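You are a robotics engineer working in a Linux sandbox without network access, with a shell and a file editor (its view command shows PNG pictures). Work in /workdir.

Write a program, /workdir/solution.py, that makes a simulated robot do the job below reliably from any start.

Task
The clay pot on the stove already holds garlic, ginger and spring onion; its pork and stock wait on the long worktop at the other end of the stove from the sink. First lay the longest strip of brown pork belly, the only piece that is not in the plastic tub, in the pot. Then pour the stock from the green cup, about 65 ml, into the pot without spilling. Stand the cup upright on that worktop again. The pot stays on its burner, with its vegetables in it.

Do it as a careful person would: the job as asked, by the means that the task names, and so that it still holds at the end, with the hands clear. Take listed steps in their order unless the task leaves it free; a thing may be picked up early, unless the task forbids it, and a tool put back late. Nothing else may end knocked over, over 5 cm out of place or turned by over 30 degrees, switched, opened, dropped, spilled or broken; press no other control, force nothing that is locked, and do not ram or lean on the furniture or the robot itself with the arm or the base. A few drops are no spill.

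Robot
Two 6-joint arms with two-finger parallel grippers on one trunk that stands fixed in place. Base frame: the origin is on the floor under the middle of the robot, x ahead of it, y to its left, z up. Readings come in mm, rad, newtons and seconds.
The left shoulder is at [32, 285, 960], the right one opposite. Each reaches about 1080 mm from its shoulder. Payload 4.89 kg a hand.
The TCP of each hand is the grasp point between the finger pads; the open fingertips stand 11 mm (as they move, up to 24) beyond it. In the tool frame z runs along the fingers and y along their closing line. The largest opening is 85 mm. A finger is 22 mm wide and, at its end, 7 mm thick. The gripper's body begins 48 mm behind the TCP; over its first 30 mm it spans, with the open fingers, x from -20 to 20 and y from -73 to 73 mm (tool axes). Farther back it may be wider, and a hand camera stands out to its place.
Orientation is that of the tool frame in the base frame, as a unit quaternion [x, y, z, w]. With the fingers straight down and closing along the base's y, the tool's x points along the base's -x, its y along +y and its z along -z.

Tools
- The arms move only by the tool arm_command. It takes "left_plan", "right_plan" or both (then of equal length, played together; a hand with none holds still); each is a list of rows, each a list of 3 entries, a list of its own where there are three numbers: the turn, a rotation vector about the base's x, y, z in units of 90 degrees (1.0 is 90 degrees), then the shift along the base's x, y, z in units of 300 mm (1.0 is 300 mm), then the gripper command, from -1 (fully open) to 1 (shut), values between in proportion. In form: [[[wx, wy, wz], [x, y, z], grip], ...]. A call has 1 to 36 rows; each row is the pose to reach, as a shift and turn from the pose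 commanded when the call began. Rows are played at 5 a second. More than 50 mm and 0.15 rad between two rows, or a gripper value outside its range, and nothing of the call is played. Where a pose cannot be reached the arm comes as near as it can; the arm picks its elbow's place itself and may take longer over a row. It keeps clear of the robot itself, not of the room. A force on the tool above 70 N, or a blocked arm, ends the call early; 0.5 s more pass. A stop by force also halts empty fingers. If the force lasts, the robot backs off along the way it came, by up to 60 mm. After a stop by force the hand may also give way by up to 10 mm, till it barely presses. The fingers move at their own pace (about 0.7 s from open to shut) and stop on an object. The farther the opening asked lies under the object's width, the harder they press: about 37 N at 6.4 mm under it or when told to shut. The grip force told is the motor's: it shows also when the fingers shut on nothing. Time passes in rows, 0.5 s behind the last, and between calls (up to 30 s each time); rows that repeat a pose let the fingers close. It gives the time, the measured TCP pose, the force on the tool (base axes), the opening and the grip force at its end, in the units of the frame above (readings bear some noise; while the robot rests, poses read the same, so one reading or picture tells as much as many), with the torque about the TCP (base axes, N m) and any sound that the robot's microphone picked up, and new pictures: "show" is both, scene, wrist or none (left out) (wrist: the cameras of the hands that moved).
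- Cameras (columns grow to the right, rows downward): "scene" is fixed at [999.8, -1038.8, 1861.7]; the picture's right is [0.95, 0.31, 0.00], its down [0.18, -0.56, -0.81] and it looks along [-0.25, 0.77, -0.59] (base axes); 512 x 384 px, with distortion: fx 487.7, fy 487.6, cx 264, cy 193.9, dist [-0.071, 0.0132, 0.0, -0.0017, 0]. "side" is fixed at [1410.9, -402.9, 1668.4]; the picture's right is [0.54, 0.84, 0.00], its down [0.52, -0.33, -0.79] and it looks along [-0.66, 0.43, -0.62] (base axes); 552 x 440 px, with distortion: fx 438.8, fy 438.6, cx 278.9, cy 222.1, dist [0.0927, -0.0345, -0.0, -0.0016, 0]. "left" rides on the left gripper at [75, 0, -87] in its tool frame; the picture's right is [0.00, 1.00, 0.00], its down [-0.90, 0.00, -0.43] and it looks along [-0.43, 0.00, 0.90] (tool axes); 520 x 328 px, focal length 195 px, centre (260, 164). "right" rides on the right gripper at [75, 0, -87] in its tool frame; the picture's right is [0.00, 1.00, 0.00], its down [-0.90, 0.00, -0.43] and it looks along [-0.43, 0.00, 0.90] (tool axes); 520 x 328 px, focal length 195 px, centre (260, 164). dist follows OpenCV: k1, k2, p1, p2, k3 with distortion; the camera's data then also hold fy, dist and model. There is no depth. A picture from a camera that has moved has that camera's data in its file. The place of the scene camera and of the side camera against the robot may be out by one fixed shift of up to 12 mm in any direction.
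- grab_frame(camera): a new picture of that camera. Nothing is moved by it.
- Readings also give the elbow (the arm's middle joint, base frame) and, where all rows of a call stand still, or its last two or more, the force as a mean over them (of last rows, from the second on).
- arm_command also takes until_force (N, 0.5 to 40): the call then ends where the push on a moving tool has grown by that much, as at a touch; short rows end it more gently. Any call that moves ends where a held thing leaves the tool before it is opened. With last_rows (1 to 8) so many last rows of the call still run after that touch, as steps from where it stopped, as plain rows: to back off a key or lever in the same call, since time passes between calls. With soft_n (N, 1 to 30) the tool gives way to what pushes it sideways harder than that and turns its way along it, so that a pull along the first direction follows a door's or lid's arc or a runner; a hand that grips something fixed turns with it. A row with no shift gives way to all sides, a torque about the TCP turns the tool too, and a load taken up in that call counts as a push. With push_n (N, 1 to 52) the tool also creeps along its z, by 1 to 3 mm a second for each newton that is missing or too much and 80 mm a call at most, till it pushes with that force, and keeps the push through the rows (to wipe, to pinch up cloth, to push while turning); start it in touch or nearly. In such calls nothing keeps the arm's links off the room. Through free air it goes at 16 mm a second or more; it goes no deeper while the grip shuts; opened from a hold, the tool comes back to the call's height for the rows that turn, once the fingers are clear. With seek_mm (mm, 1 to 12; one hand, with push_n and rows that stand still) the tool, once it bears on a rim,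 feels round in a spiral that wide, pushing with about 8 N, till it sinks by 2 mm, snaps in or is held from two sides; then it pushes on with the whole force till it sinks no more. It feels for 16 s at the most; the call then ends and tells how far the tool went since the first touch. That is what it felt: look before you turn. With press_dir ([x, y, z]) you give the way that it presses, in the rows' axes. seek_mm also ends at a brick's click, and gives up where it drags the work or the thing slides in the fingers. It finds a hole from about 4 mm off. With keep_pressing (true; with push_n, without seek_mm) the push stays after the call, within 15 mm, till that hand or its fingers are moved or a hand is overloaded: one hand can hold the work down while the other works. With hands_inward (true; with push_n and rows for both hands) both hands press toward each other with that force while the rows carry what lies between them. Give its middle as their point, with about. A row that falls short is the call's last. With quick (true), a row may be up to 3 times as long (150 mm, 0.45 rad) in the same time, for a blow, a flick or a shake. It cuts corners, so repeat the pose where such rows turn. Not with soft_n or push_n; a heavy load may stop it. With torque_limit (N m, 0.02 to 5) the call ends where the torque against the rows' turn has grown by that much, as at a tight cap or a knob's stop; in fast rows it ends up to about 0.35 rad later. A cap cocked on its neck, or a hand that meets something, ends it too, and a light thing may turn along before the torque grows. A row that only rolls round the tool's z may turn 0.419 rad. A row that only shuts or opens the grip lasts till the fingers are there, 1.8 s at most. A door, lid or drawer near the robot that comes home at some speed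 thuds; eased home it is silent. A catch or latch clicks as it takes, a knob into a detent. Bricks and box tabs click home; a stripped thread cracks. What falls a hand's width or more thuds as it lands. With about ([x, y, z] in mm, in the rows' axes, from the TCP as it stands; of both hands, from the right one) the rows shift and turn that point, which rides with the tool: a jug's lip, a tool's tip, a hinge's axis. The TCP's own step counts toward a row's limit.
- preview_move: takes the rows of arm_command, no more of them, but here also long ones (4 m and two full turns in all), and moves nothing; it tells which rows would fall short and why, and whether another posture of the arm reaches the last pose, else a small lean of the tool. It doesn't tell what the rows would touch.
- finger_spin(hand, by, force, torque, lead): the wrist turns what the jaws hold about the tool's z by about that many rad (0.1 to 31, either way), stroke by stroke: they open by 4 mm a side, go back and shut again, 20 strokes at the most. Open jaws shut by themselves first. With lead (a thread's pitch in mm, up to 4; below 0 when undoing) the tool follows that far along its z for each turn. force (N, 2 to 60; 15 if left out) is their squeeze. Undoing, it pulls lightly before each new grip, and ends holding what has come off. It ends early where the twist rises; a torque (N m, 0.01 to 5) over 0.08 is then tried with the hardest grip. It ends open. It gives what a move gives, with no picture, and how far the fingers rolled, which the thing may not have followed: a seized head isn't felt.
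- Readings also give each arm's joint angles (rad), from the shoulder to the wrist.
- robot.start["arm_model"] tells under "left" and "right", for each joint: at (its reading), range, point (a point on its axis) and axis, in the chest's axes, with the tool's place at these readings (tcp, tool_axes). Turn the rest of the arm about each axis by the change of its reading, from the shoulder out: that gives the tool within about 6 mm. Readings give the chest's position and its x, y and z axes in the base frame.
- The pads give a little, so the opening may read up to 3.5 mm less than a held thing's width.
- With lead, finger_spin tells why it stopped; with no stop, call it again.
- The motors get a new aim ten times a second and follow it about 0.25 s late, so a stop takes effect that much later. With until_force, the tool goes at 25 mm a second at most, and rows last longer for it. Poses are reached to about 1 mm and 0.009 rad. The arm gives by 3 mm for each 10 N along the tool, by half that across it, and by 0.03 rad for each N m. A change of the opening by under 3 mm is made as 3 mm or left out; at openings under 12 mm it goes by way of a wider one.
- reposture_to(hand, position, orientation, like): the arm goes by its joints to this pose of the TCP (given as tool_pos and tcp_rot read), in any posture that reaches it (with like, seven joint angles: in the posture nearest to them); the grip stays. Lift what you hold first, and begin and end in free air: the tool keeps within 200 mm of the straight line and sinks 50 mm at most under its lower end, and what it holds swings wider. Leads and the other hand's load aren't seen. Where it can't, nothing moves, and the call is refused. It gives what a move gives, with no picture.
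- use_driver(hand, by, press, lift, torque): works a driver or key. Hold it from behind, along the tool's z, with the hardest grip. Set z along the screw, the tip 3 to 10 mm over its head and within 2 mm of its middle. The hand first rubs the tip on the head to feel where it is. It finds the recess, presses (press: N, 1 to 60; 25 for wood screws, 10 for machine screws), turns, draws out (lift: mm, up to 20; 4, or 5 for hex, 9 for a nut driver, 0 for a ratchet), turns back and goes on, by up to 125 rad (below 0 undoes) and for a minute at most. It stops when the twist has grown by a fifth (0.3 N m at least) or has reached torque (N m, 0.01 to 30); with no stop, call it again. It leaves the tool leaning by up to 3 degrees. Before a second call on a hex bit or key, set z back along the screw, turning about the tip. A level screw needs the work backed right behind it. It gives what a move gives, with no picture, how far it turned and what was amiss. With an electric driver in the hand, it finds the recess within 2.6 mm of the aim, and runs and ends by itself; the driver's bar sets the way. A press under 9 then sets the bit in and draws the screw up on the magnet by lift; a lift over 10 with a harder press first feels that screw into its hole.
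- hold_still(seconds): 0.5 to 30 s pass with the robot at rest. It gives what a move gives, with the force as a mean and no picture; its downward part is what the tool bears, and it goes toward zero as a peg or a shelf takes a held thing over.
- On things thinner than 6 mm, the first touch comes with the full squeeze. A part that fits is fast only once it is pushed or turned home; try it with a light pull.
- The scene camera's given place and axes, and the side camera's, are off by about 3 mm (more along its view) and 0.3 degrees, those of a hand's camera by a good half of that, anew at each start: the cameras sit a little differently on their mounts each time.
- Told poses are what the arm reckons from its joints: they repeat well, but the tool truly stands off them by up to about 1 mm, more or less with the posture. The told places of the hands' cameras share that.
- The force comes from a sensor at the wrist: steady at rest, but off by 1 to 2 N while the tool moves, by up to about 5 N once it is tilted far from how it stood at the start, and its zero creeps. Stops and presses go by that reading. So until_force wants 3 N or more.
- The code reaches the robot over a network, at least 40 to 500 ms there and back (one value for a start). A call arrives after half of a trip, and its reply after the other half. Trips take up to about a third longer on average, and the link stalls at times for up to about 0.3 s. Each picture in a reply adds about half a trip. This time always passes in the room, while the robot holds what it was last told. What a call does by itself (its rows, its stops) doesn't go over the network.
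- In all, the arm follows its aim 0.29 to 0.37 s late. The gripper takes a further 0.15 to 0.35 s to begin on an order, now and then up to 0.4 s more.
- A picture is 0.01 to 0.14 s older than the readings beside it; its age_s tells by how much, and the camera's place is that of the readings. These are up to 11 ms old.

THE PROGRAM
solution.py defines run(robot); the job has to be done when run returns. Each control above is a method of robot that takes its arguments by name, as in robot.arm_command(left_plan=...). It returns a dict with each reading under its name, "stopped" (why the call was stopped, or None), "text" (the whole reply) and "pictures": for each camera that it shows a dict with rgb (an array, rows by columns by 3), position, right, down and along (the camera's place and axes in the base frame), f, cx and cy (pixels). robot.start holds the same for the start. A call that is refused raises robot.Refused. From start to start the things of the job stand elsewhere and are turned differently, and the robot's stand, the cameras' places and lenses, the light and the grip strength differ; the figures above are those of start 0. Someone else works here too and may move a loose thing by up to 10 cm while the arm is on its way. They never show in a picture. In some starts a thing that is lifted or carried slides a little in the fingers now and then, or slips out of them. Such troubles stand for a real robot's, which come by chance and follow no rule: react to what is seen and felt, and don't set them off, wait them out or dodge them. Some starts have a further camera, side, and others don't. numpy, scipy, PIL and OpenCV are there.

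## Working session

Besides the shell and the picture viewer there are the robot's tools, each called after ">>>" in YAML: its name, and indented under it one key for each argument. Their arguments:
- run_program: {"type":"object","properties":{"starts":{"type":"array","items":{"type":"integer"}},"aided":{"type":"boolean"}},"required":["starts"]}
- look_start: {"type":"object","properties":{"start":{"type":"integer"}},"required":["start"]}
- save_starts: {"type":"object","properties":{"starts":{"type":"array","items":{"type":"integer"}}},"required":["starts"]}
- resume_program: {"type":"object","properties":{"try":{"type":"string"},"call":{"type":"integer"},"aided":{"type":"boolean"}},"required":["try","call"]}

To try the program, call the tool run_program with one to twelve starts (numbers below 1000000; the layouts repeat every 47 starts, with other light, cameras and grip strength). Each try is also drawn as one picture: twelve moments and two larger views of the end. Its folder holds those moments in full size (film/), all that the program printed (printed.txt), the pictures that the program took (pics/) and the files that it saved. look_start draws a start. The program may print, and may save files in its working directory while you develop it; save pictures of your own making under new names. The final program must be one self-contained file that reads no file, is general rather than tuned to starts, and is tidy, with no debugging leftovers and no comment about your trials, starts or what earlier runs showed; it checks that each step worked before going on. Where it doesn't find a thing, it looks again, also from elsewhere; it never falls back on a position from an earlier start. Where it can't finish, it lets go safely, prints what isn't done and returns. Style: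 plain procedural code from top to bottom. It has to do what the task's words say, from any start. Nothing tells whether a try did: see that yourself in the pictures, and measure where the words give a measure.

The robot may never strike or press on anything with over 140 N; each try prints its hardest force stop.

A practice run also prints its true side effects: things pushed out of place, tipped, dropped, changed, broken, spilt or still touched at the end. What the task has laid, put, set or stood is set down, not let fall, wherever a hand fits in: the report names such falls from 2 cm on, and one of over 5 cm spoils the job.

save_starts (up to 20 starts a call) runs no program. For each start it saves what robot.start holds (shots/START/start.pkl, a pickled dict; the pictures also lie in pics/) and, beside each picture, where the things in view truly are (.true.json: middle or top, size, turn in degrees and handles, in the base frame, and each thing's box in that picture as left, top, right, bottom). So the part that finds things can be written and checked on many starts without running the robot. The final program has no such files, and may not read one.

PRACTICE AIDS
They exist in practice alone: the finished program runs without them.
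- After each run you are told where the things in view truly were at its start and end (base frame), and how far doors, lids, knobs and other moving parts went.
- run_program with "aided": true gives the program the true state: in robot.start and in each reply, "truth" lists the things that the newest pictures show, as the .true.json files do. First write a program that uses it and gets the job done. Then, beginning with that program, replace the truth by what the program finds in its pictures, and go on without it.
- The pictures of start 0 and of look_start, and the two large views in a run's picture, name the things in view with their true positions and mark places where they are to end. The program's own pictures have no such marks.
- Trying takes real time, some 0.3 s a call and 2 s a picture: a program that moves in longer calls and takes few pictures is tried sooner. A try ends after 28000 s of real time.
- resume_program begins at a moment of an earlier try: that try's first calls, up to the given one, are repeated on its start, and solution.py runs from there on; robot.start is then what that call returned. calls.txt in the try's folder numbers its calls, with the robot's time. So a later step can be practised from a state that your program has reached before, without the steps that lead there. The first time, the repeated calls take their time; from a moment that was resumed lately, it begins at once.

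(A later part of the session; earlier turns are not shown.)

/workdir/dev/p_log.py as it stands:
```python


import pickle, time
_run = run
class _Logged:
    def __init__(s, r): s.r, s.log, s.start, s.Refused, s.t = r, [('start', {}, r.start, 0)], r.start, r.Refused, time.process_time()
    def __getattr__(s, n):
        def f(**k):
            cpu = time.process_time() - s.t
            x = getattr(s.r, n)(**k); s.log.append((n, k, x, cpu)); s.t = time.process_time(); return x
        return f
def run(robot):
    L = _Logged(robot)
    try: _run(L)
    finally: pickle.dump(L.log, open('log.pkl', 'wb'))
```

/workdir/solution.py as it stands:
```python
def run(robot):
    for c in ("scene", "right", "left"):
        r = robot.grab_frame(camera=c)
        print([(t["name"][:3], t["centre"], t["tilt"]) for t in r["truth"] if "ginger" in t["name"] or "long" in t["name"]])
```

>>> resume_program:
  try: "runs/011_start152"
  call: 40
  aided: true

```text
start 152: the program ran to its end; ended at 96 s after 3 calls; force stops 0; side effects: green cup is still touched; ginger slice was dropped, not set down; picture: runs/014_start152/film.png
truly, at the start (base frame, mm): long pork belly strip middle [712.0, -321.0, 934.0], turned -129.0 degrees; clay pot middle [813.0, 248.0, 993.0], turned -135.0 degrees; green cup middle [1044.0, -207.0, 935.0], turned 127.0 degrees; worktop top [686.0, -700.0, 910.0], turned -135.0 degrees
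truly, at the end (base frame, mm): long pork belly strip middle [792.0, 248.0, 981.0], turned -139.0 degrees; clay pot middle [813.0, 248.0, 993.0], turned -135.0 degrees; green cup middle [844.0, -122.0, 961.0], turned 140.0 degrees; worktop top [686.0, -700.0, 910.0], turned -135.0 degrees; peeled chestnut middle [958.0, -55.0, 952.0], turned 127.0 degrees; small white bowl middle [958.0, -276.0, 931.0], turned -135.0 degrees; peeled chestnut middle [989.0, -74.0, 962.0], turned 118.0 degrees; peeled chestnut middle [983.0, -67.0, 944.0], turned -71.0 degrees; peeled chestnut middle [955.0, -30.0, 963.0], turned 111.0 degrees; peeled chestnut middle [953.0, -36.0, 940.0], turned -118.0 degrees; peeled chestnut middle [984.0, -52.0, 966.0], turned -140.0 degrees; peeled chestnut middle [990.0, -40.0, 948.0], turned 79.0 degrees; peeled chestnut middle [976.0, -18.0, 973.0], turned 46.0 degrees; peeled chestnut middle [946.0, -7.0, 944.0], turned 51.0 degrees; peeled chestnut middle [1015.0, -66.0, 944.0], turned -155.0 degrees; peeled chestnut middle [1005.0, -49.0, 928.0], turned -25.0 degrees
[('lon', [792.0, 248.0, 981.0], 8)]
[('lon', [792.0, 248.0, 981.0], 8)]
[('lon', [792.0, 248.0, 981.0], 8)]
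```

```bash
cd /workdir/dev; ls -la; cat mk.sh; ls /workdir /workdir/runs
```

```text
total 212
drwxr-xr-x 3 agent agent  4096 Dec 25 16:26 .
drwxr-xr-x 7 agent agent  4096 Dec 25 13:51 ..
-rw-r--r-- 1 agent agent  6206 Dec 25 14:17 aided1.py
-rw-r--r-- 1 agent agent  1380 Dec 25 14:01 core.py
drwxr-xr-x 2 agent agent  4096 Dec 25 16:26 data
-rw-r--r-- 1 agent agent   291 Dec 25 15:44 ds.py
-rw-r--r-- 1 agent agent   983 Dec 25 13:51 geo.py
-rw-r--r-- 1 agent agent  1342 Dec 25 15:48 harvest.py
-rw-r--r-- 1 agent agent   576 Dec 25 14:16 inhand.py
-rw-r--r-- 1 agent agent  1518 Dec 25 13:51 kin.py
-rw-r--r-- 1 agent agent   968 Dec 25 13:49 ld.py
-rw-r--r-- 1 agent agent   180 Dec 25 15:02 mk.sh
-rw-r--r-- 1 agent agent  3319 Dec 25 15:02 p_base.py
-rw-r--r-- 1 agent agent 14342 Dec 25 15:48 p_job.py
-rw-r--r-- 1 agent agent   505 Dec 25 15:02 p_log.py
-rw-r--r-- 1 agent agent  8047 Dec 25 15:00 p_plan.py
-rw-r--r-- 1 agent agent 11909 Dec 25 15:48 p_see.py
-rw-r--r-- 1 agent agent   494 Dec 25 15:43 pics.py
-rw-r--r-- 1 agent agent 37617 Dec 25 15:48 see.py
-rw-r--r-- 1 agent agent   591 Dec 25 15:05 show.py
-rw-r--r-- 1 agent agent   669 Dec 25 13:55 t1.py
-rw-r--r-- 1 agent agent   931 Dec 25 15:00 t10.py
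-rw-r--r-- 1 agent agent  1044 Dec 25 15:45 t11.py
-rw-r--r-- 1 agent agent   721 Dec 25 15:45 t12.py
-rw-r--r-- 1 agent agent  1735 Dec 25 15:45 t13.py
-rw-r--r-- 1 agent agent   631 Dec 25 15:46 t14.py
-rw-r--r-- 1 agent agent  1004 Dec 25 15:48 t15.py
-rw-r--r-- 1 agent agent    78 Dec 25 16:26 t16.py
-rw-r--r-- 1 agent agent  1026 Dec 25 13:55 t2.py
-rw-r--r-- 1 agent agent  1210 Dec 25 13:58 t3.py
-rw-r--r-- 1 agent agent  1024 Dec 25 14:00 t4.py
-rw-r--r-- 1 agent agent  1358 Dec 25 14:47 t5.py
-rw-r--r-- 1 agent agent   886 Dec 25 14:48 t6.py
-rw-r--r-- 1 agent agent   830 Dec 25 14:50 t7.py
-rw-r--r-- 1 agent agent   911 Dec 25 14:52 t8.py
-rw-r--r-- 1 agent agent  1012 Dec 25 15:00 t9.py
cd /workdir/dev; cat p_base.py p_see.py p_plan.py p_job.py > see.py; cp see.py ../solution.py
if [ "$1" != final ]; then cat p_log.py >> ../solution.py; fi; python -c "import see"
/workdir:
dev
pics
runs
shots
solution.py
start0

/workdir/runs:
004_start0
005_start0
006_start1
007_start1
007_start2
007_start3
007_start4
007_start5
007_start6
008_start3
009_start3
010_start101
010_start107
010_start114
010_start119
010_start130
010_start135
010_start138
010_start95
011_start141
011_start143
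011_start146
011_start149
011_start151
011_start152
011_start155
011_start160
011_start169
011_start172
011_start181
011_start186
012_start152
013_start152
014_start152
```

```bash
cd /workdir/dev; cat p_base.py p_see.py
```

```text
"""Lay the pork strip in the clay pot, pour the stock after it and stand the cup back on the worktop.

The right arm does the work, leaning outward for reach, with its camera above the fingers.
The cup is wider than the jaws, so it is pinched by its wall. Lengths are mm, angles degrees.
"""
import itertools
from types import SimpleNamespace

import cv2
import numpy as np
from scipy.optimize import minimize
from scipy.spatial.transform import Rotation

# Measures of the kitchen and of the things in it.
TOP_Z = 910.0
PORK_SIZE = np.array([150.0, 42.0, 48.0])
CUP_RADIUS, CUP_HEIGHT, CUP_FLARE = 46.5, 51.0, 5.0
CUP_PROFILE = [(46.5, 0), (46, -11), (45, -21), (42.5, -31), (38, -41), (31, -49)]
POT_MOUTH, POT_MOUTH_Z, POT_OUTSIDE, POT_TOP_Z, POT_BED_Z = 146.0, 1035.0, 175.0, 1047.0, 968.0

# Loads travel at this height and this distance from the arm's base, in front of the tall things by the wall.
CARRY_Z, LANE = 1140.0, 820.0
# Where the hand looks from: bearing and distance from the arm's base, and height.
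LOOKOUTS = [(18, 470, 1320), (15, 680, 1240), (42, 600, 1280), (-5, 480, 1260)]
LEAN, WRIST_RADIUS = 38.0, 48.0
POUR_TILTS = np.arange(0.0, 101, 10)
PARKING = (340.0, 560.0)
FAR_LOOK, NEAR_LOOK = 200.0, 70.0
FAST, SLOW = 200.0, 50.0
ATTEMPTS = 5

UP = np.array([0.0, 0.0, 1.0])


class Setback(Exception):
    """An attempt at a step has failed; the text says why."""


# ---------------------------------------------------------------- geometry

def turn(axis, angle):
    return Rotation.from_rotvec(np.multiply.outer(np.radians(angle), axis)).as_matrix()


def yaw(angle):
    return turn(UP, angle)


def heading(angle):
    return yaw(angle)[..., 0]


def bearing(v):
    return np.degrees(np.arctan2(v[..., 1], v[..., 0]))


def wrap(angle, period=360):
    return (angle + period / 2) % period - period / 2


def at_height(p, z):
    return np.array([p[0], p[1], z], float)


def gap(a, b):
    """Distance seen from above."""
    return np.linalg.norm(np.asarray(a)[..., :2] - np.asarray(b)[..., :2], axis=-1)


def circle(radius, z, count=48):
    return radius * heading(np.arange(count) * 360 / count) + z * UP


def corners(xs, ys, zs):
    return np.array(list(itertools.product(xs, ys, zs)), float)


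def leaning(azimuth):
    """Tool axes with the fingers leaning from straight down toward the azimuth, the camera on top."""
    return yaw(azimuth) @ turn([0, 1, 0], -LEAN) @ np.diag([1.0, -1.0, -1.0])


def tool_pose(reply, hand="right"):
    return np.array(reply[hand + "_tool_pos"], float), Rotation.from_quat(reply[hand + "_tcp_rot"]).as_matrix()


def angle_between(axes, other):
    return np.degrees(Rotation.from_matrix(axes @ other.T).magnitude())


def hand_parts(opening):
    """Convex parts of a gripper in its tool frame: the two fingers with their links, and the palm."""
    half, tip = opening / 2, 24 - 13 * (opening / 85) ** 2
    finger = corners((-11, 11), (half, half + 8), (tip - 38, tip))
    inner = np.vstack([corners((-20, 20), (half + 2, half + 19), (tip - 46,)), corners((-20, 20), (5, 22), (-78,))])
    outer = np.vstack([corners((-14, 14), (half + 4, half + 30), (tip - 50,)), corners((-14, 14), (30, 73), (-78,))])
    side = [finger, inner, outer]
    return side + [part * [1, -1, 1] for part in side] + [corners((-22, 22), (-38, 38), (-78, -53))]


# ---------------------------------------------------------------- seeing

def project(view, points):
    """Pixel positions and depths of base-frame points."""
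    q = (points - view["position"]) @ np.array([view["right"], view["down"], view["along"]]).T
    depth = q[..., 2]
    x, y = q[..., 0] / np.maximum(depth, 1), q[..., 1] / np.maximum(depth, 1)
    k1, k2, p1, p2, k3 = view.get("dist", np.zeros(5))
    r2 = np.minimum(x * x + y * y, 1.0)
    gain = 1 + r2 * (k1 + r2 * (k2 + r2 * k3))
    u = x * gain + 2 * p1 * x * y + p2 * (r2 + 2 * x * x)
    v = y * gain + 2 * p2 * x * y + p1 * (r2 + 2 * y * y)
    return np.stack([view["cx"] + view["f"] * u, view["cy"] + view.get("fy", view["f"]) * v], -1), depth


def silhouette(view, points, shape):
    """Mask of the convex hull of the points in the picture, with soft edges."""
    mask = np.zeros(shape, np.uint8)
    hull = cv2.convexHull(np.clip(project(view, points)[0], -2000, 2000).astype(np.float32))
    cv2.fillConvexPoly(mask, np.round(hull * 16).astype(np.int32), 255, cv2.LINE_AA, 4)
    return mask.astype(np.float32) / 255


def white_of(rgb):
    """Colour of the bright, nearly grey pixels: the worktop under this camera's cast and exposure."""
    pixels = rgb.reshape(-1, 3).astype(float) + 6
    grey = pixels[(pixels.max(1) < 1.4 * pixels.min(1)) & (pixels.max(1) < 258)]
    return np.median(grey[grey[:, 1] > 0.7 * np.percentile(grey[:, 1], 97)], axis=0)


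def make_view(reply, camera, white=None, load=()):
    """A picture with its camera's data and, per pixel, how much it looks like each thing (-1 to 1)."""
    view = dict(reply["pictures"][camera])
    rgb = cv2.GaussianBlur(view["rgb"].astype(np.float32), (0, 0), 0.8) + 6
    own = white_of(view["rgb"])
    view["white"] = own if white is None else white
    clipped = np.clip((rgb.max(2) - 245) / 14, 0, 1)
    red = np.log(rgb[..., 0] / rgb[..., 1]) - np.log(view["white"][0] / view["white"][1]) * (1 - clipped)
    yellow = np.log(rgb[..., 1] / rgb[..., 2]) - np.log(view["white"][1] / view["white"][2]) * (1 - clipped)
    light = rgb[..., 1] / own[1]
    seen = np.ones(light.shape, np.float32)
    if camera in ("left", "right"):
        place, axes = tool_pose(reply, camera)
        for part in hand_parts(reply[camera + "_grip_width"]) + list(load):
            seen *= 1 - silhouette(view, place + part @ axes.T, seen.shape)
        seen = cv2.erode(seen, np.ones((5, 5), np.uint8))

    def all_of(*margins):
        return np.clip(np.minimum.reduce(margins), -1, 1).astype(np.float32) * seen

    grain = cv2.GaussianBlur(np.log(light).astype(np.float32), (0, 0), 1.0)
    slope = np.hypot(*np.gradient(grain))
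    view.update(seen=seen, yellow=yellow.astype(np.float32), light=light.astype(np.float32))
    view["brown"] = all_of((red + 0.25 * np.clip(0.4 - light, 0, 1) - 0.17) / 0.08, (0.8 - light) / 0.15)
    view["green"] = all_of((-red - 0.06 + 0.25 * np.clip(yellow, 0, 0.3)) / 0.04, (yellow + 0.02) / 0.04, (0.7 + red) / 0.1)
    view["clay"] = all_of((rgb[..., 0] / np.percentile(rgb[..., 0], 99) - 0.4) / 0.12,
                          (red + yellow + 0.25 * clipped - 0.25) / 0.1)
    view["pale"] = all_of((light - 0.45) / 0.1, (0.2 - abs(red)) / 0.05, (0.22 - abs(yellow)) / 0.05)
    view["bare"] = all_of(view["pale"], (0.035 - slope) / 0.01)
    return view


def from_above(view, layer, centre, half, step):
    """A layer of the view laid onto the level plane through the centre; also the cells' places."""
    ticks = np.arange(-half, half + step / 2, step)
    cells = centre + np.stack(np.meshgrid(ticks, ticks, [0.0], indexing="ij"), -1)[:, :, 0]
    pixels, depth = project(view, cells)
    pixels[depth < 20] = -10
    return cv2.remap(view[layer], pixels.astype(np.float32), None, cv2.INTER_LINEAR), cells


def stencil(step, half, test):
    """Averaging kernel over the cells (x, y) that pass the test."""
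    ticks = np.arange(-(half // step), half // step + 1) * step
    mask = test(*np.meshgrid(ticks, ticks, indexing="ij")).astype(np.float32)
    return mask / mask.sum()


def ring(step, inner, outer):
    return stencil(step, outer, lambda x, y: (np.hypot(x, y) >= inner) & (np.hypot(x, y) <= outer))


def bar(step, angle, outer, inner=(-1, -1)):
    """Averaging kernel over a turned rectangle (half length, half width), less the inner one."""
    def within(x, y, size):
        c, s = heading(angle)[:2]
        return (abs(x * c + y * s) <= size[0]) & (abs(y * c - x * s) <= size[1])

    return stencil(step, np.hypot(*outer), lambda x, y: within(x, y, outer) & ~within(x, y, inner))


def mean_under(grid, kernel):
    return cv2.filter2D(grid, -1, kernel, borderType=cv2.BORDER_CONSTANT)


def fit_outline(view, layer, shape_at, steps):
    """Parameters, about zero, for which the silhouette of shape_at(parameters) best covers the layer."""
    def misfit(x):
        return -float((silhouette(view, shape_at(x), view[layer].shape) * view[layer]).sum())

    x = np.zeros(len(steps))
    for scale in (1.0, 0.3):
        simplex = x + np.vstack([np.zeros(len(steps)), np.diag(steps) * scale])
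        x = minimize(misfit, x, method="Nelder-Mead",
                     options={"initial_simplex": simplex, "xatol": 0.15, "fatol": 2, "maxfev": 200}).x
    return x


def agreement(view, layer, shape, margin=12):
    """Share of the shape in sight, and the share of the layer's colour inside it and in a band around it."""
    inside = silhouette(view, shape, view[layer].shape)
    wider = np.vstack([shape + offset for offset in circle(margin, 0, 8)])
    band = (silhouette(view, wider, inside.shape) - inside).clip(0, 1) * view["seen"]
    area = cv2.contourArea(cv2.convexHull(project(view, shape)[0].astype(np.float32)))
    inside = inside * view["seen"]
    hits = view[layer] > 0
    return inside.sum() / max(area, 1), inside[hits].sum() / (inside.sum() + 1), band[hits].sum() / (band.sum() + 1)


def pork_shape(place, angle):
    length, width, height = PORK_SIZE / 2
    outline = np.vstack([corners((-length + 8, length - 8), (-width, width), (-height + 3, height - 4)),
                         corners((-length, length), (-width + 8, width - 8), (-height + 3, height - 4))])
    return place + outline @ yaw(angle).T


def find_pork(view, near, radius):
    """Middle and direction of a brown strip of the right length that lies by itself on the worktop."""
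    step, z, angles = 4, TOP_Z + PORK_SIZE[2] / 2, np.arange(0, 180, 10)
    brown, cells = from_above(view, "brown", at_height(near, z + 10), radius + 120, step)
    pale, _ = from_above(view, "pale", at_height(near, z + 10), radius + 120, step)
    core = np.array([mean_under(brown, bar(step, angle, (72, 18))) for angle in angles])
    border = np.array([mean_under(pale, bar(step, angle, (102, 52), (88, 36))) for angle in angles])
    score = (np.minimum(core + 0.15, border + 0.45) + 0.3 * core) * (gap(cells, near) < radius)
    for _ in range(3):
        if score.max() < 0.5:
            break
        best = np.unravel_index(score.argmax(), score.shape)
        place, angle = at_height(cells[best[1:]], z), angles[best[0]]
        score[:, gap(cells, place) < 100] = 0
        x = fit_outline(view, "brown", lambda x: pork_shape(place + [x[0], x[1], 0], angle + x[2]), [5, 5, 5])
        place, angle = place + [x[0], x[1], 0], angle + x[2]
        in_sight, inside, outside = agreement(view, "brown", pork_shape(place, angle))
        if in_sight > 0.45 and inside > 0.5 and outside < 0.25 * min(in_sight, 1):
            return place, angle
    return None


def cup_shape(rim, growth=0.0):
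    return rim + np.vstack([circle(radius + growth, z) for radius, z in CUP_PROFILE])


def find_cup(view, near, radius):
    """Middle of the rim, and the handle's direction, of a green cup that stands upright on the worktop."""
    step = 3
    green, cells = from_above(view, "green", at_height(near, TOP_Z + CUP_HEIGHT - 10), radius + 80, step)
    seen, _ = from_above(view, "seen", at_height(near, TOP_Z + CUP_HEIGHT - 10), radius + 80, step)
    within, around = (mean_under(green, kernel) / np.maximum(mean_under(seen, kernel), 0.55)
                      for kernel in (ring(step, 0, 44), ring(step, 58, 75)))
    score = within - around
    score[gap(cells, near) > radius] = -1
    if score.max() < 1.12:
        return None
    rim = at_height(cells.reshape(-1, 3)[score.argmax()], TOP_Z + CUP_HEIGHT)
    x = fit_outline(view, "green", lambda x: cup_shape(rim + [x[0], x[1], 0], np.clip(x[2], -5, 2)), [4, 4, -2])
    rim = rim + [x[0], x[1], 0]
    in_sight, inside, outside = agreement(view, "green", cup_shape(rim))
    return (rim, find_handle(view, rim)) if in_sight > 0.5 and inside > 0.5 and outside < 0.4 else None


def find_handle(view, rim):
    """Direction of the cup's handle: a narrow green ridge that stands out from the cup's outline."""
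    beside = view["seen"] * (1 - silhouette(view, cup_shape(rim), view["seen"].shape))
    loop = np.array([[r, 0, z] for r, z in ((52, -12), (57, -12), (62, -13), (66, -18), (67, -24), (65, -30), (60, -35), (54, -37))])
    angles = np.arange(0, 360, 2)
    pixels = project(view, rim + np.einsum("aij,pj->api", yaw(angles), loop))[0].astype(np.float32)
    green = cv2.remap((view["green"] + 1) / 2 * beside, pixels, None, cv2.INTER_LINEAR)
    ridge = (green - np.maximum(np.roll(green, 7, 0), np.roll(green, -7, 0))).clip(0, 1).sum(1)
    ridge = ridge + np.roll(ridge, 1) + np.roll(ridge, -1)
    return angles[ridge.argmax()] if ridge.max() > 2.5 else None


def find_pot(view, near, radius):
    """Middle of the rim of the pot: a wide disc of pale clay with a dark edge."""
    step = 5
    clay, cells = from_above(view, "clay", at_height(near, POT_MOUTH_Z), radius + 190, step)
    score = mean_under(clay, ring(step, 100, POT_MOUTH)) - mean_under(clay, ring(step, POT_MOUTH + 6, 185))
    score[gap(cells, near) > radius] = -1
    if score.max() < 0.7:
        return None
    rim = cells.reshape(-1, 3)[score.argmax()]
    x = fit_outline(view, "clay", lambda x: rim + circle(POT_MOUTH, 0) + [x[0], x[1], 0], [5, 5])
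    rim = rim + [x[0], x[1], 0]
    in_sight, inside, outside = agreement(view, "clay", rim + circle(POT_MOUTH, 0), 25)
    return rim if in_sight > 0.5 and inside > 0.5 and outside < 0.3 else None


def shade_in_pot(view, pot):
    """Where the inside of the pot is dark (1) against its clay (0), seen from above."""
    light, cells = from_above(view, "light", at_height(pot, POT_BED_Z + 30), 140, 4)
    inside = gap(cells, pot) < 130
    return (np.clip((0.55 - light / np.percentile(light[inside], 75)) / 0.12, 0, 1) * inside).astype(np.float32)


def pork_in_pot(shade, shade_before):
    """Whether a dark strip of the pork's size has come into the pot."""
    new = shade * (1 - 0.7 * shade_before)
    middle = slice(len(new) // 2 - 13, len(new) // 2 + 14)
    return max(mean_under(new, bar(4, angle, (68, 15)))[middle, middle].max() for angle in range(0, 180, 10)) > 0.68


def free_spots(view, near, radius):
    """Places on the worktop, each with its distance from the nearest thing or edge."""
    step = 5
    bare, cells = from_above(view, "bare", at_height(near, TOP_Z), radius, step)
    room = step * cv2.distanceTransform(np.pad(bare > 0, 1).astype(np.uint8), cv2.DIST_L2, 5)[1:-1, 1:-1]
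    wide = room > CUP_RADIUS + 12
    return cells[wide], room[wide]


def stock_in_cup(view, rim):
    """Whether the floor of the upright cup is yellower than its wall."""
    def yellowness(points):
        pixels = project(view, rim + points)[0][None].astype(np.float32)
        yellow, seen = (cv2.remap(view[layer], pixels, None, cv2.INTER_LINEAR) for layer in ("yellow", "seen"))
        return np.median(yellow[seen > 0.9])

    floor = np.vstack([circle(radius, -36) for radius in (6, 12, 18)])
    wall = np.vstack([circle(40.5, z) for z in (-8, -12, -16)])
    return yellowness(floor) - yellowness(wall) > 0.12
```

```bash
cd /workdir/dev; cat p_plan.py
```

```text
# ---------------------------------------------------------------- planning

def arm_links(start):
    """The base of the right arm and the lengths of its links, from the robot's own model."""
    model = start["arm_model"]["right"]
    points = np.array(model["point"]) + start["chest position"]
    tcp, along = np.array(model["tcp"]) + start["chest position"], np.array(model["tool_axes"][2])
    normal = np.array(model["axis"][1])
    hand = (tcp - points[5]) @ along
    wrist = tcp - hand * along
    upper, fore, link = (np.linalg.norm(np.cross(v, normal))
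                         for v in (points[3] - points[1], points[4] - points[3], wrist - points[4]))
    return SimpleNamespace(base=points[0], span=upper + fore, side=(wrist - points[0]) @ normal, link=link, hand=hand)


def posture(links, place, axes):
    """How the arm stands for a tool pose: spare reach, wrist roll (rad), wrist bend and the wrist's joints."""
    along = axes[..., 2]
    last = place - links.hand * along
    swing = bearing(last - links.base) - np.degrees(np.arcsin(np.minimum(links.side / gap(last, links.base), 1)))
    normal = heading(swing + 90)
    middle_axis = np.cross(along, normal)
    bend = np.linalg.norm(middle_axis, axis=-1)
    middle_axis = middle_axis / bend[..., None]
    middle = last - links.link * middle_axis
    first = middle - links.side * normal
    roll = np.arctan2((middle_axis * axes[..., 1]).sum(-1), -(middle_axis * axes[..., 0]).sum(-1))
    spare = links.span - np.linalg.norm(first - links.base, axis=-1)
    joints = [first - 30 * normal, first + 50 * normal, middle, middle - 25 * middle_axis, last, last + 100 * along]
    return SimpleNamespace(spare=spare, roll=roll, bend=bend, joints=joints)


def reachable(links, place, axes, margin=1.0):
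    """Whether the pose keeps clear of the stretched arm, of the roll's end stop and of the flat wrist."""
    state = posture(links, place, axes)
    return (state.spare > 3 + 7 * margin) & (abs(state.roll) < 3.05 - 0.04 * margin) & (state.bend > 0.3 + 0.1 * margin)


def roll_side(links, place, axes):
    """The camera is on top near both ends of the wrist's roll; this tells which end a pose is at."""
    return np.sign(posture(links, place, axes).roll)


def at_level(links, place, axes, z):
    """The pose at height z over the place, drawn in toward the arm's base as far as its reach requires."""
    options = at_height(place, z) - np.outer(np.arange(0, 300, 2), heading(bearing(place - links.base)))
    return options[np.argmax(posture(links, options, axes).spare > 10)], axes


def backed_off(links, pose, distance):
    """The pose drawn back along the fingers, from where the camera sees what lies before them."""
    place = pose[0] - distance * pose[1][:, 2]
    return at_level(links, place, pose[1], place[2])


def path_through(links, pose, stops):
    """Rows of tool poses through the stops (pose, speed), in arcs about the arm's base, with eased ends."""
    own = yaw(-bearing(pose[0] - links.base)) @ pose[1]

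    def polar(place, axes):
        angle = bearing(place - links.base)
        return [angle, gap(place, links.base), place[2], *Rotation.from_matrix(yaw(-angle) @ axes @ own.T).as_rotvec()]

    knots, times = [polar(*pose)], [0.0]
    for goal, speed in stops:
        times.append(times[-1] + max(np.linalg.norm(goal[0] - pose[0]), 6 * angle_between(goal[1], pose[1]), 1) / speed)
        knots.append(polar(*goal))
        pose = goal
    ticks = np.arange(-2, np.ceil(5 * times[-1]) + 4) / 5
    angle, radius, z, *spin = [np.convolve(np.interp(ticks, times, knot), np.ones(4) / 4, "valid") for knot in zip(*knots)]
    places = at_height(links.base, 0) + radius[:, None] * heading(angle) + np.outer(z, UP)
    return places, yaw(angle) @ Rotation.from_rotvec(np.transpose(spin)).as_matrix() @ own


def can_pick(links, pose):
    """Whether the hand can close in on the pose and lift from it without crossing the roll's end stop."""
    poses = [pose, backed_off(links, pose, FAR_LOOK), at_level(links, *pose, CARRY_Z)]
    return all(reachable(links, *p) and roll_side(links, *p) == roll_side(links, *pose) for p in poses)


def pork_grasps(links, pork):
    """Tool poses across the middle of the strip, the best first."""
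    place, angle = pork
    outward = bearing(place - links.base)
    options = [(abs(skew) + abs(wrap(angle + end - outward)) / 20, angle + end + skew)
               for end in (0, 180) for skew in range(-12, 13, 2) if abs(wrap(angle + end - outward)) < 115]
    poses = [(place + 9 * UP - 8 * heading(azimuth), leaning(azimuth)) for _, azimuth in sorted(options)]
    return [pose for pose in poses if can_pick(links, pose)]


def pork_bed(links, pot, side):
    """Tool pose that lays the strip as near to the middle of the pot as the arm reaches."""
    outward = bearing(pot - links.base)
    for back in range(8, 56, 2):
        place = at_height(pot, POT_BED_Z + PORK_SIZE[2] / 2 + 9) - back * heading(outward)
        for skew in sorted(range(-30, 31, 3), key=abs):
            pose = place, leaning(outward + skew)
            if roll_side(links, *pose) == side and can_pick(links, pose):
                return pose
    raise Setback("the middle of the pot is out of reach")


def pinch_pose(rim, cup_axes, side):
    """Tool pose that pinches the cup's wall on its right (side 1) or left (-1), well above the stock."""
    axes = turn([1, 0, 0], side * CUP_FLARE) @ leaning(0)
    return rim + cup_axes @ (np.array([9.0, -42.0 * side, -17.0]) - 24 * axes[:, 2]), cup_axes @ axes


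def pinch_azimuths(links, place, side, skews):
    """Headings of the hand that lie so many degrees off the roll's end stop, toward the side that it pours to."""
    return bearing(place - links.base) - 9 + side * (11 + np.asarray(skews))


def cup_grasps(links, cup, sides):
    """Pinches that keep off the handle and leave the wrist free to roll for the pour, the best first."""
    rim, handle = cup
    poses = [pinch_pose(rim, yaw(azimuth), side)
             for side in sides for azimuth in pinch_azimuths(links, rim, side, range(0, 80, 4))
             if handle is None or abs(wrap(handle - azimuth + 90 * side)) > 38]
    return [pose for pose in poses if can_pick(links, pose)]


def pour_poses(lip, first_yaw, last_yaw, side):
    """Tool poses that tip the cup by each of POUR_TILTS about the point of its rim opposite the pinch."""
    share = np.interp(POUR_TILTS, [10, 100], [0, 1])
    cup_axes = yaw(first_yaw + share * (last_yaw - first_yaw)) @ turn([-side, 0, 0], POUR_TILTS)
    heights = POT_TOP_Z + np.interp(POUR_TILTS, [0, 50, 100], [47, 38, 32])
    return pinch_pose(at_height(lip, 0) + np.outer(heights, UP) - side * CUP_RADIUS * cup_axes[..., 1], cup_axes, side)


def wrist_clearance(links, places, axes, pot):
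    """Least distance of the wrist's joints from the pot with its handles and from the stove."""
    joints = np.array(posture(links, places, axes).joints)
    beside, above = gap(joints, pot) - POT_OUTSIDE, joints[..., 2] - POT_TOP_Z
    from_pot = np.hypot(beside.clip(0), above.clip(0))
    return min(from_pot.min(), joints[..., 2].min() - TOP_Z - 35) - WRIST_RADIUS


def plan_pour(links, pot, side):
    """The pour that lands nearest to the middle of the pot and keeps the wrist well clear of it, or None."""
    outward = bearing(pot - links.base)
    firsts, lasts = pinch_azimuths(links, pot, side, (0, 10, 20)), pinch_azimuths(links, pot, side, range(-2, 69, 10))
    best = (np.inf, None)
    for back, across, first, last in itertools.product(range(0, 71, 10), (0, 20, 40), firsts, lasts):
        lip = pot + yaw(outward) @ [-back, side * across, 0]
        places, axes = pour_poses(lip, first, last, side)
        if reachable(links, places, axes).all():
            room = wrist_clearance(links, places, axes, pot)
            cost = gap(lip + 10 * heading(last + 90 * side), pot) - 1.5 * min(room, 45) + 0.1 * abs(last - first)
            if room > 12 and cost < best[0]:
                best = (cost, list(zip(places, axes)))
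    return best[1]
```

```bash
cd /workdir/dev; cat p_job.py p_log.py
```

```text
# ---------------------------------------------------------------- moving

def begin(robot):
    """What the program keeps track of; load is the held thing's outline in the tool frame."""
    start = robot.start
    return SimpleNamespace(robot=robot, reply=start, links=arm_links(start), opening=85.0, load=None, rests=[],
                           white=white_of(start["pictures"]["right"]["rgb"]), pot=None, shade=None)


def play(arm, places, axes, hand="right", **options):
    """Send rows of tool poses. Returns whether a touch ended them, where one was asked for."""
    grip = 1 - 2 * arm.opening / 85
    for first in range(0, len(places), 36):
        here, now = tool_pose(arm.reply, hand)
        turns = Rotation.from_matrix(axes[first:first + 36] @ now.T).as_rotvec() / (np.pi / 2)
        shifts = (places[first:first + 36] - here) / 300
        rows = [[spin.tolist(), shift.tolist(), grip] for spin, shift in zip(turns, shifts)]
        arm.reply = arm.robot.arm_command(**{hand + "_plan": rows}, **options)
        stopped = arm.reply["stopped"]
        if arm.load is not None and arm.reply["right_grip_width"] < 2:
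            arm.load = None
            raise Setback("the load slipped out of the fingers")
        if stopped and "until_force" in options:
            return True
        if stopped:
            raise Setback(stopped)
    if np.linalg.norm(tool_pose(arm.reply, hand)[0] - places[-1]) > 12:
        raise Setback("the arm fell short of its aim")
    return False


def glide(arm, *stops):
    play(arm, *path_through(arm.links, tool_pose(arm.reply), stops))


def feel_toward(arm, goal, speed, force):
    """Go straight toward the goal; returns whether the hand or its load touched something on the way."""
    here, axes = tool_pose(arm.reply)
    count = int(np.ceil(5 * np.linalg.norm(goal - here) / speed))
    return play(arm, np.linspace(here, goal, count + 1)[1:], np.array([axes] * count), until_force=force)


def set_fingers(arm, opening):
    arm.opening = opening
    here, axes = tool_pose(arm.reply)
    play(arm, np.array([here, here]), np.array([axes, axes]))
    return arm.reply["right_grip_width"]


def rise(arm):
    """Lift the hand clear of the things on the worktop and of the pot."""
    here, axes = tool_pose(arm.reply)
    if here[2] < CARRY_Z - 25:
        glide(arm, (at_level(arm.links, here, axes, here[2] + 25), SLOW), (at_level(arm.links, here, axes, CARRY_Z), FAST))


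def travel(arm, pose):
    """Take the empty hand to a pose; if the wrist has to roll round for it, that is done high up."""
    here = tool_pose(arm.reply)
    direct = reachable(arm.links, *path_through(arm.links, here, [(pose, FAST)]), margin=0).all()
    if not direct or angle_between(pose[1], here[1]) > 100:
        rise(arm)
        place, axes = at_level(arm.links, *pose, max(pose[0][2], CARRY_Z))
        like = [0.2, 0.3, 0.0, 1.2, 1.9, 1.57, float(posture(arm.links, place, axes).roll)]
        arm.reply = arm.robot.reposture_to(hand="right", position=place.tolist(), like=like,
                                           orientation=Rotation.from_matrix(axes).as_quat().tolist())
        if arm.reply["stopped"]:
            raise Setback(arm.reply["stopped"])
    glide(arm, (pose, FAST))


def route(arm, pose):
    """Stops that lift a load, take it along the lane and end high above the pose."""
    links = arm.links
    here, axes = tool_pose(arm.reply)
    stops = [(at_level(links, here, axes, here[2] + lift), speed)
             for lift, speed in ((20, SLOW), (90, 130)) if here[2] + lift < CARRY_Z]
    goal = bearing(pose[0] - links.base)
    for angle in (bearing(here - links.base), goal):
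        stops.append((at_level(links, links.base + LANE * heading(angle), yaw(angle - goal) @ pose[1], CARRY_Z), FAST))
    return stops + [(at_level(links, *pose, CARRY_Z), 160)]


def park_left_hand(arm):
    """Move the idle hand out to its side, away from the stove."""
    here, axes = tool_pose(arm.reply, "left")
    share = (1 - np.cos(np.linspace(0, np.pi, 21)[1:])) / 2
    play(arm, here + np.outer(share, at_height(PARKING, here[2]) - here), np.array([axes] * len(share)), "left")


# ---------------------------------------------------------------- looking and handling

def look(arm, camera="right"):
    reply = {**arm.reply, "pictures": arm.robot.grab_frame(camera=camera)["pictures"]}
    if camera != "right":
        return make_view(reply, camera)
    return make_view(reply, camera, arm.white, [] if arm.load is None else [arm.load])


def views_of_kitchen(arm):
    """Fresh pictures from one lookout after another, then from the fixed cameras."""
    arm.opening = 85.0
    for angle, radius, z in LOOKOUTS:
        travel(arm, (at_height(arm.links.base + radius * heading(angle), z), leaning(angle + 5)))
        view = look(arm)
        arm.white = white_of(view["rgb"])
        yield view
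    for camera in arm.robot.start["pictures"]:
        if camera not in ("left", "right"):
            yield look(arm, camera)


def search(arm, views, find, name):
    """The thing as the first of the views that shows it has it, and that view."""
    for view in views:
        thing = find(view, arm.links.base + 720 * heading(15), 620)
        if thing is not None:
            return thing, view
    raise Setback(f"{name} is nowhere to be seen")


def best_grasp(arm, options):
    """One of the first options, if possible one for which the wrist need not roll round."""
    if not options:
        raise Setback("there is no way to take hold")
    side = roll_side(arm.links, *tool_pose(arm.reply))
    return next((pose for pose in options[:4] if roll_side(arm.links, *pose) == side), options[0])


def small_shift(arm, place, find):
    """How far a fresh look puts the thing from this place; None if it has been moved."""
    thing = find(look(arm), place, 60)
    return thing[0] - place if thing is not None and gap(thing[0], place) < 15 else None


def close_in(arm, thing, find, grasps, opening):
    """Bring the open fingers round a thing, looking at it from afar, from near by and on arrival."""
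    links, arm.opening = arm.links, opening
    for _ in range(4):
        travel(arm, backed_off(links, best_grasp(arm, grasps(thing)), FAR_LOOK))
        thing = find(look(arm), thing[0], 170)
        if thing is None:
            raise Setback("the thing is no longer where it was seen")
        grasp = best_grasp(arm, grasps(thing))
        travel(arm, backed_off(links, grasp, NEAR_LOOK))
        shift = small_shift(arm, thing[0], find)
        if shift is not None:
            thing, grasp = (thing[0] + shift, thing[1]), (grasp[0] + shift, grasp[1])
            glide(arm, (backed_off(links, grasp, NEAR_LOOK - 15), SLOW))
            feel_toward(arm, grasp[0], 22, 5)
            arrived = np.linalg.norm(tool_pose(arm.reply)[0] - grasp[0]) < 5
            if arrived and small_shift(arm, thing[0], find) is not None:
                return thing, grasp
        glide(arm, (backed_off(links, grasp, NEAR_LOOK), SLOW), (backed_off(links, grasp, FAR_LOOK), FAST))
    raise Setback("the fingers did not get round the thing")


def take(arm, grasp, widths, outline):
    """Shut the fingers, and make sure that they hold something of the right width."""
    opening = arm.opening
    if not widths[0] < set_fingers(arm, 0) < widths[1]:
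        set_fingers(arm, opening)
        raise Setback("the fingers did not get the right hold")
    arm.load, arm.release, arm.rests = (outline - grasp[0]) @ grasp[1], opening, [grasp]


def set_down(arm, pose, highest):
    """Lower the load till it stands, no more than so far above the pose, then let go and rise."""
    place, axes = pose
    for _ in range(4):
        before = tool_pose(arm.reply)[0]
        if not feel_toward(arm, at_height(place, max(before[2] - 60, place[2] - 30)), 10, 3):
            raise Setback("nothing was felt under the load")
        height = tool_pose(arm.reply)[0][2]
        if before[2] - height < 4:
            break
    if height > place[2] + highest:
        raise Setback("something is in the way under the load")
    arm.load = None
    set_fingers(arm, arm.release)
    rise(arm)


def put_on_worktop(arm):
    """Set the load down on the first of its resting places that proves free."""
    while arm.load is not None:
        pose = arm.rests.pop(0)
        try:
            glide(arm, *route(arm, pose), (at_level(arm.links, *pose, pose[0][2] + 28), 130))
            set_down(arm, pose, 22 if arm.rests else np.inf)
        except Setback as why:
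            if not arm.rests or arm.load is None:
                raise
            print("Trying another place:", why)


# ---------------------------------------------------------------- the job

def inspect_pot(arm):
    """Measure the pot from close by; returns whether the pork lies in it."""
    views = views_of_kitchen(arm)
    if arm.pot is None:
        views = itertools.chain((make_view(arm.robot.start, camera) for camera in arm.robot.start["pictures"]), views)
    rough = arm.pot
    for _ in range(4):
        if rough is None:
            rough, _ = search(arm, views, find_pot, "the pot")
        outward = bearing(rough - arm.links.base)
        side = roll_side(arm.links, *tool_pose(arm.reply))
        arm.opening = 85.0
        travel(arm, (at_height(rough - 150 * heading(outward), 1170), leaning(pinch_azimuths(arm.links, rough, side, 4))))
        view = look(arm)
        arm.pot = rough = find_pot(view, rough, 150)
        if arm.pot is not None:
            shade = shade_in_pot(view, arm.pot)
            if arm.shade is None:
                arm.shade = shade
            return pork_in_pot(shade, arm.shade)
    raise Setback("the pot cannot be made out from close by")


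def pot_has_moved(arm):
    """Look at the pot again, past the load, and take its new place if it has one."""
    pot = find_pot(look(arm), arm.pot, 130)
    moved = pot is not None and gap(pot, arm.pot) > 25
    if moved:
        arm.pot = pot
    return moved


def lay_pork(arm):
    links = arm.links
    if inspect_pot(arm):
        return
    pork, _ = search(arm, views_of_kitchen(arm), find_pork, "the pork strip")
    pork, grasp = close_in(arm, pork, find_pork, lambda pork: pork_grasps(links, pork), 75.0)
    side = roll_side(links, *grasp)
    bed = pork_bed(links, arm.pot, side)
    take(arm, grasp, (30, 54), pork_shape(*pork))
    glide(arm, *route(arm, bed))
    if pot_has_moved(arm):
        bed = pork_bed(links, arm.pot, side)
    glide(arm, *((at_level(links, *bed, bed[0][2] + height), speed) for height, speed in ((90, 130), (30, 90))))
    set_down(arm, bed, 28)
    if not inspect_pot(arm):
        raise Setback("the pork is not seen in the pot")


def cup_rests(arm, spots, side):
    """Poses that stand the cup on roomy places near the stove, the best first."""
    places, room = spots
    score = np.minimum(room, 95) - 0.04 * gap(places, arm.pot)
    rests = []
    while len(rests) < 3 and (score > -np.inf).any():
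        rim = places[score.argmax()] + CUP_HEIGHT * UP
        pose = pinch_pose(rim, yaw(pinch_azimuths(arm.links, rim, side, 6)), side)
        usable = can_pick(arm.links, pose) and gap(rim, arm.links.base) < LANE + 100
        score[gap(places, rim) < (70 if usable else 15)] = -np.inf
        if usable:
            rests.append(pose)
    return rests


def tip_cup(arm, poses, side):
    """Pour, let the cup run out and right it again; returns whether it is seen to be empty."""
    speeds = np.interp(POUR_TILTS, [0, 30, 40, 80, 100], [100, 150, 88, 88, 150])
    try:
        glide(arm, *zip(poses, speeds))
        arm.reply = arm.robot.hold_still(seconds=1.0)
    finally:
        reached = np.argmin([angle_between(axes, tool_pose(arm.reply)[1]) for _, axes in poses])
        glide(arm, *((pose, FAST) for pose in poses[reached::-1]), (at_level(arm.links, *poses[0], CARRY_Z), 130))
    place, axes = tool_pose(arm.reply)
    offset, pinch_axes = pinch_pose(np.zeros(3), np.eye(3), side)
    view = make_view({**arm.reply, **arm.robot.grab_frame(camera="right")}, "right", arm.white)
    return not stock_in_cup(view, place - axes @ pinch_axes.T @ offset)


def pour_stock(arm):
    links = arm.links
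    pours = {side: plan_pour(links, arm.pot, side) for side in (1, -1)}
    sides = [side for side in pours if pours[side]]
    cup, view = search(arm, views_of_kitchen(arm), find_cup, "the green cup")
    spots = free_spots(view, links.base + 720 * heading(15), 400)
    cup, grasp = close_in(arm, cup, find_cup, lambda cup: cup_grasps(links, cup, sides), 26.0)
    side = roll_side(links, *grasp)
    rests, poses = cup_rests(arm, spots, side), pours[side]
    take(arm, grasp, (3.5, 11), cup_shape(cup[0]))
    arm.rests[:0] = rests
    first_width = arm.reply["right_grip_width"]
    glide(arm, *route(arm, poses[0]))
    if pot_has_moved(arm):
        raise Setback("the pot has been moved")
    if arm.reply["right_grip_width"] < first_width - 1.6:
        raise Setback("the cup has slid too far in the fingers to pour with")
    if not tip_cup(arm, poses, side) and not tip_cup(arm, poses, side):
        raise Setback("stock is still seen in the cup")


def stand_cup(arm):
    if arm.load is not None:
        put_on_worktop(arm)
        place, axes = tool_pose(arm.reply)
        glide(arm, (backed_off(arm.links, (place, axes), 100), FAST))
    search(arm, itertools.chain([look(arm)], views_of_kitchen(arm)), find_cup, "an upright green cup")


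def let_go(arm):
    """After a setback: put down what is held, and lift the hand clear."""
    try:
        put_on_worktop(arm)
        rise(arm)
    except (Setback, arm.robot.Refused) as why:
        print("Could not get clear:", why)


def succeeds(arm, step):
    for _ in range(ATTEMPTS):
        try:
            step(arm)
            return True
        except (Setback, arm.robot.Refused) as why:
            print("Setback:", why)
            let_go(arm)
    return False


def run(robot):
    arm = begin(robot)
    steps = [("move the left hand aside", park_left_hand), ("lay the pork in the pot", lay_pork),
             ("pour the stock into the pot", pour_stock), ("stand the cup on the worktop", stand_cup)]
    while steps and succeeds(arm, steps[0][1]):
        steps.pop(0)
    print("Not done: " + "; ".join(name for name, _ in steps) if steps else "Done.")


import pickle, time
_run = run
class _Logged:
    def __init__(s, r): s.r, s.log, s.start, s.Refused, s.t = r, [('start', {}, r.start, 0)], r.start, r.Refused, time.process_time()
    def __getattr__(s, n):
        def f(**k):
            cpu = time.process_time() - s.t
            x = getattr(s.r, n)(**k); s.log.append((n, k, x, cpu)); s.t = time.process_time(); return x
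        return f
def run(robot):
    L = _Logged(robot)
    try: _run(L)
    finally: pickle.dump(L.log, open('log.pkl', 'wb'))
```

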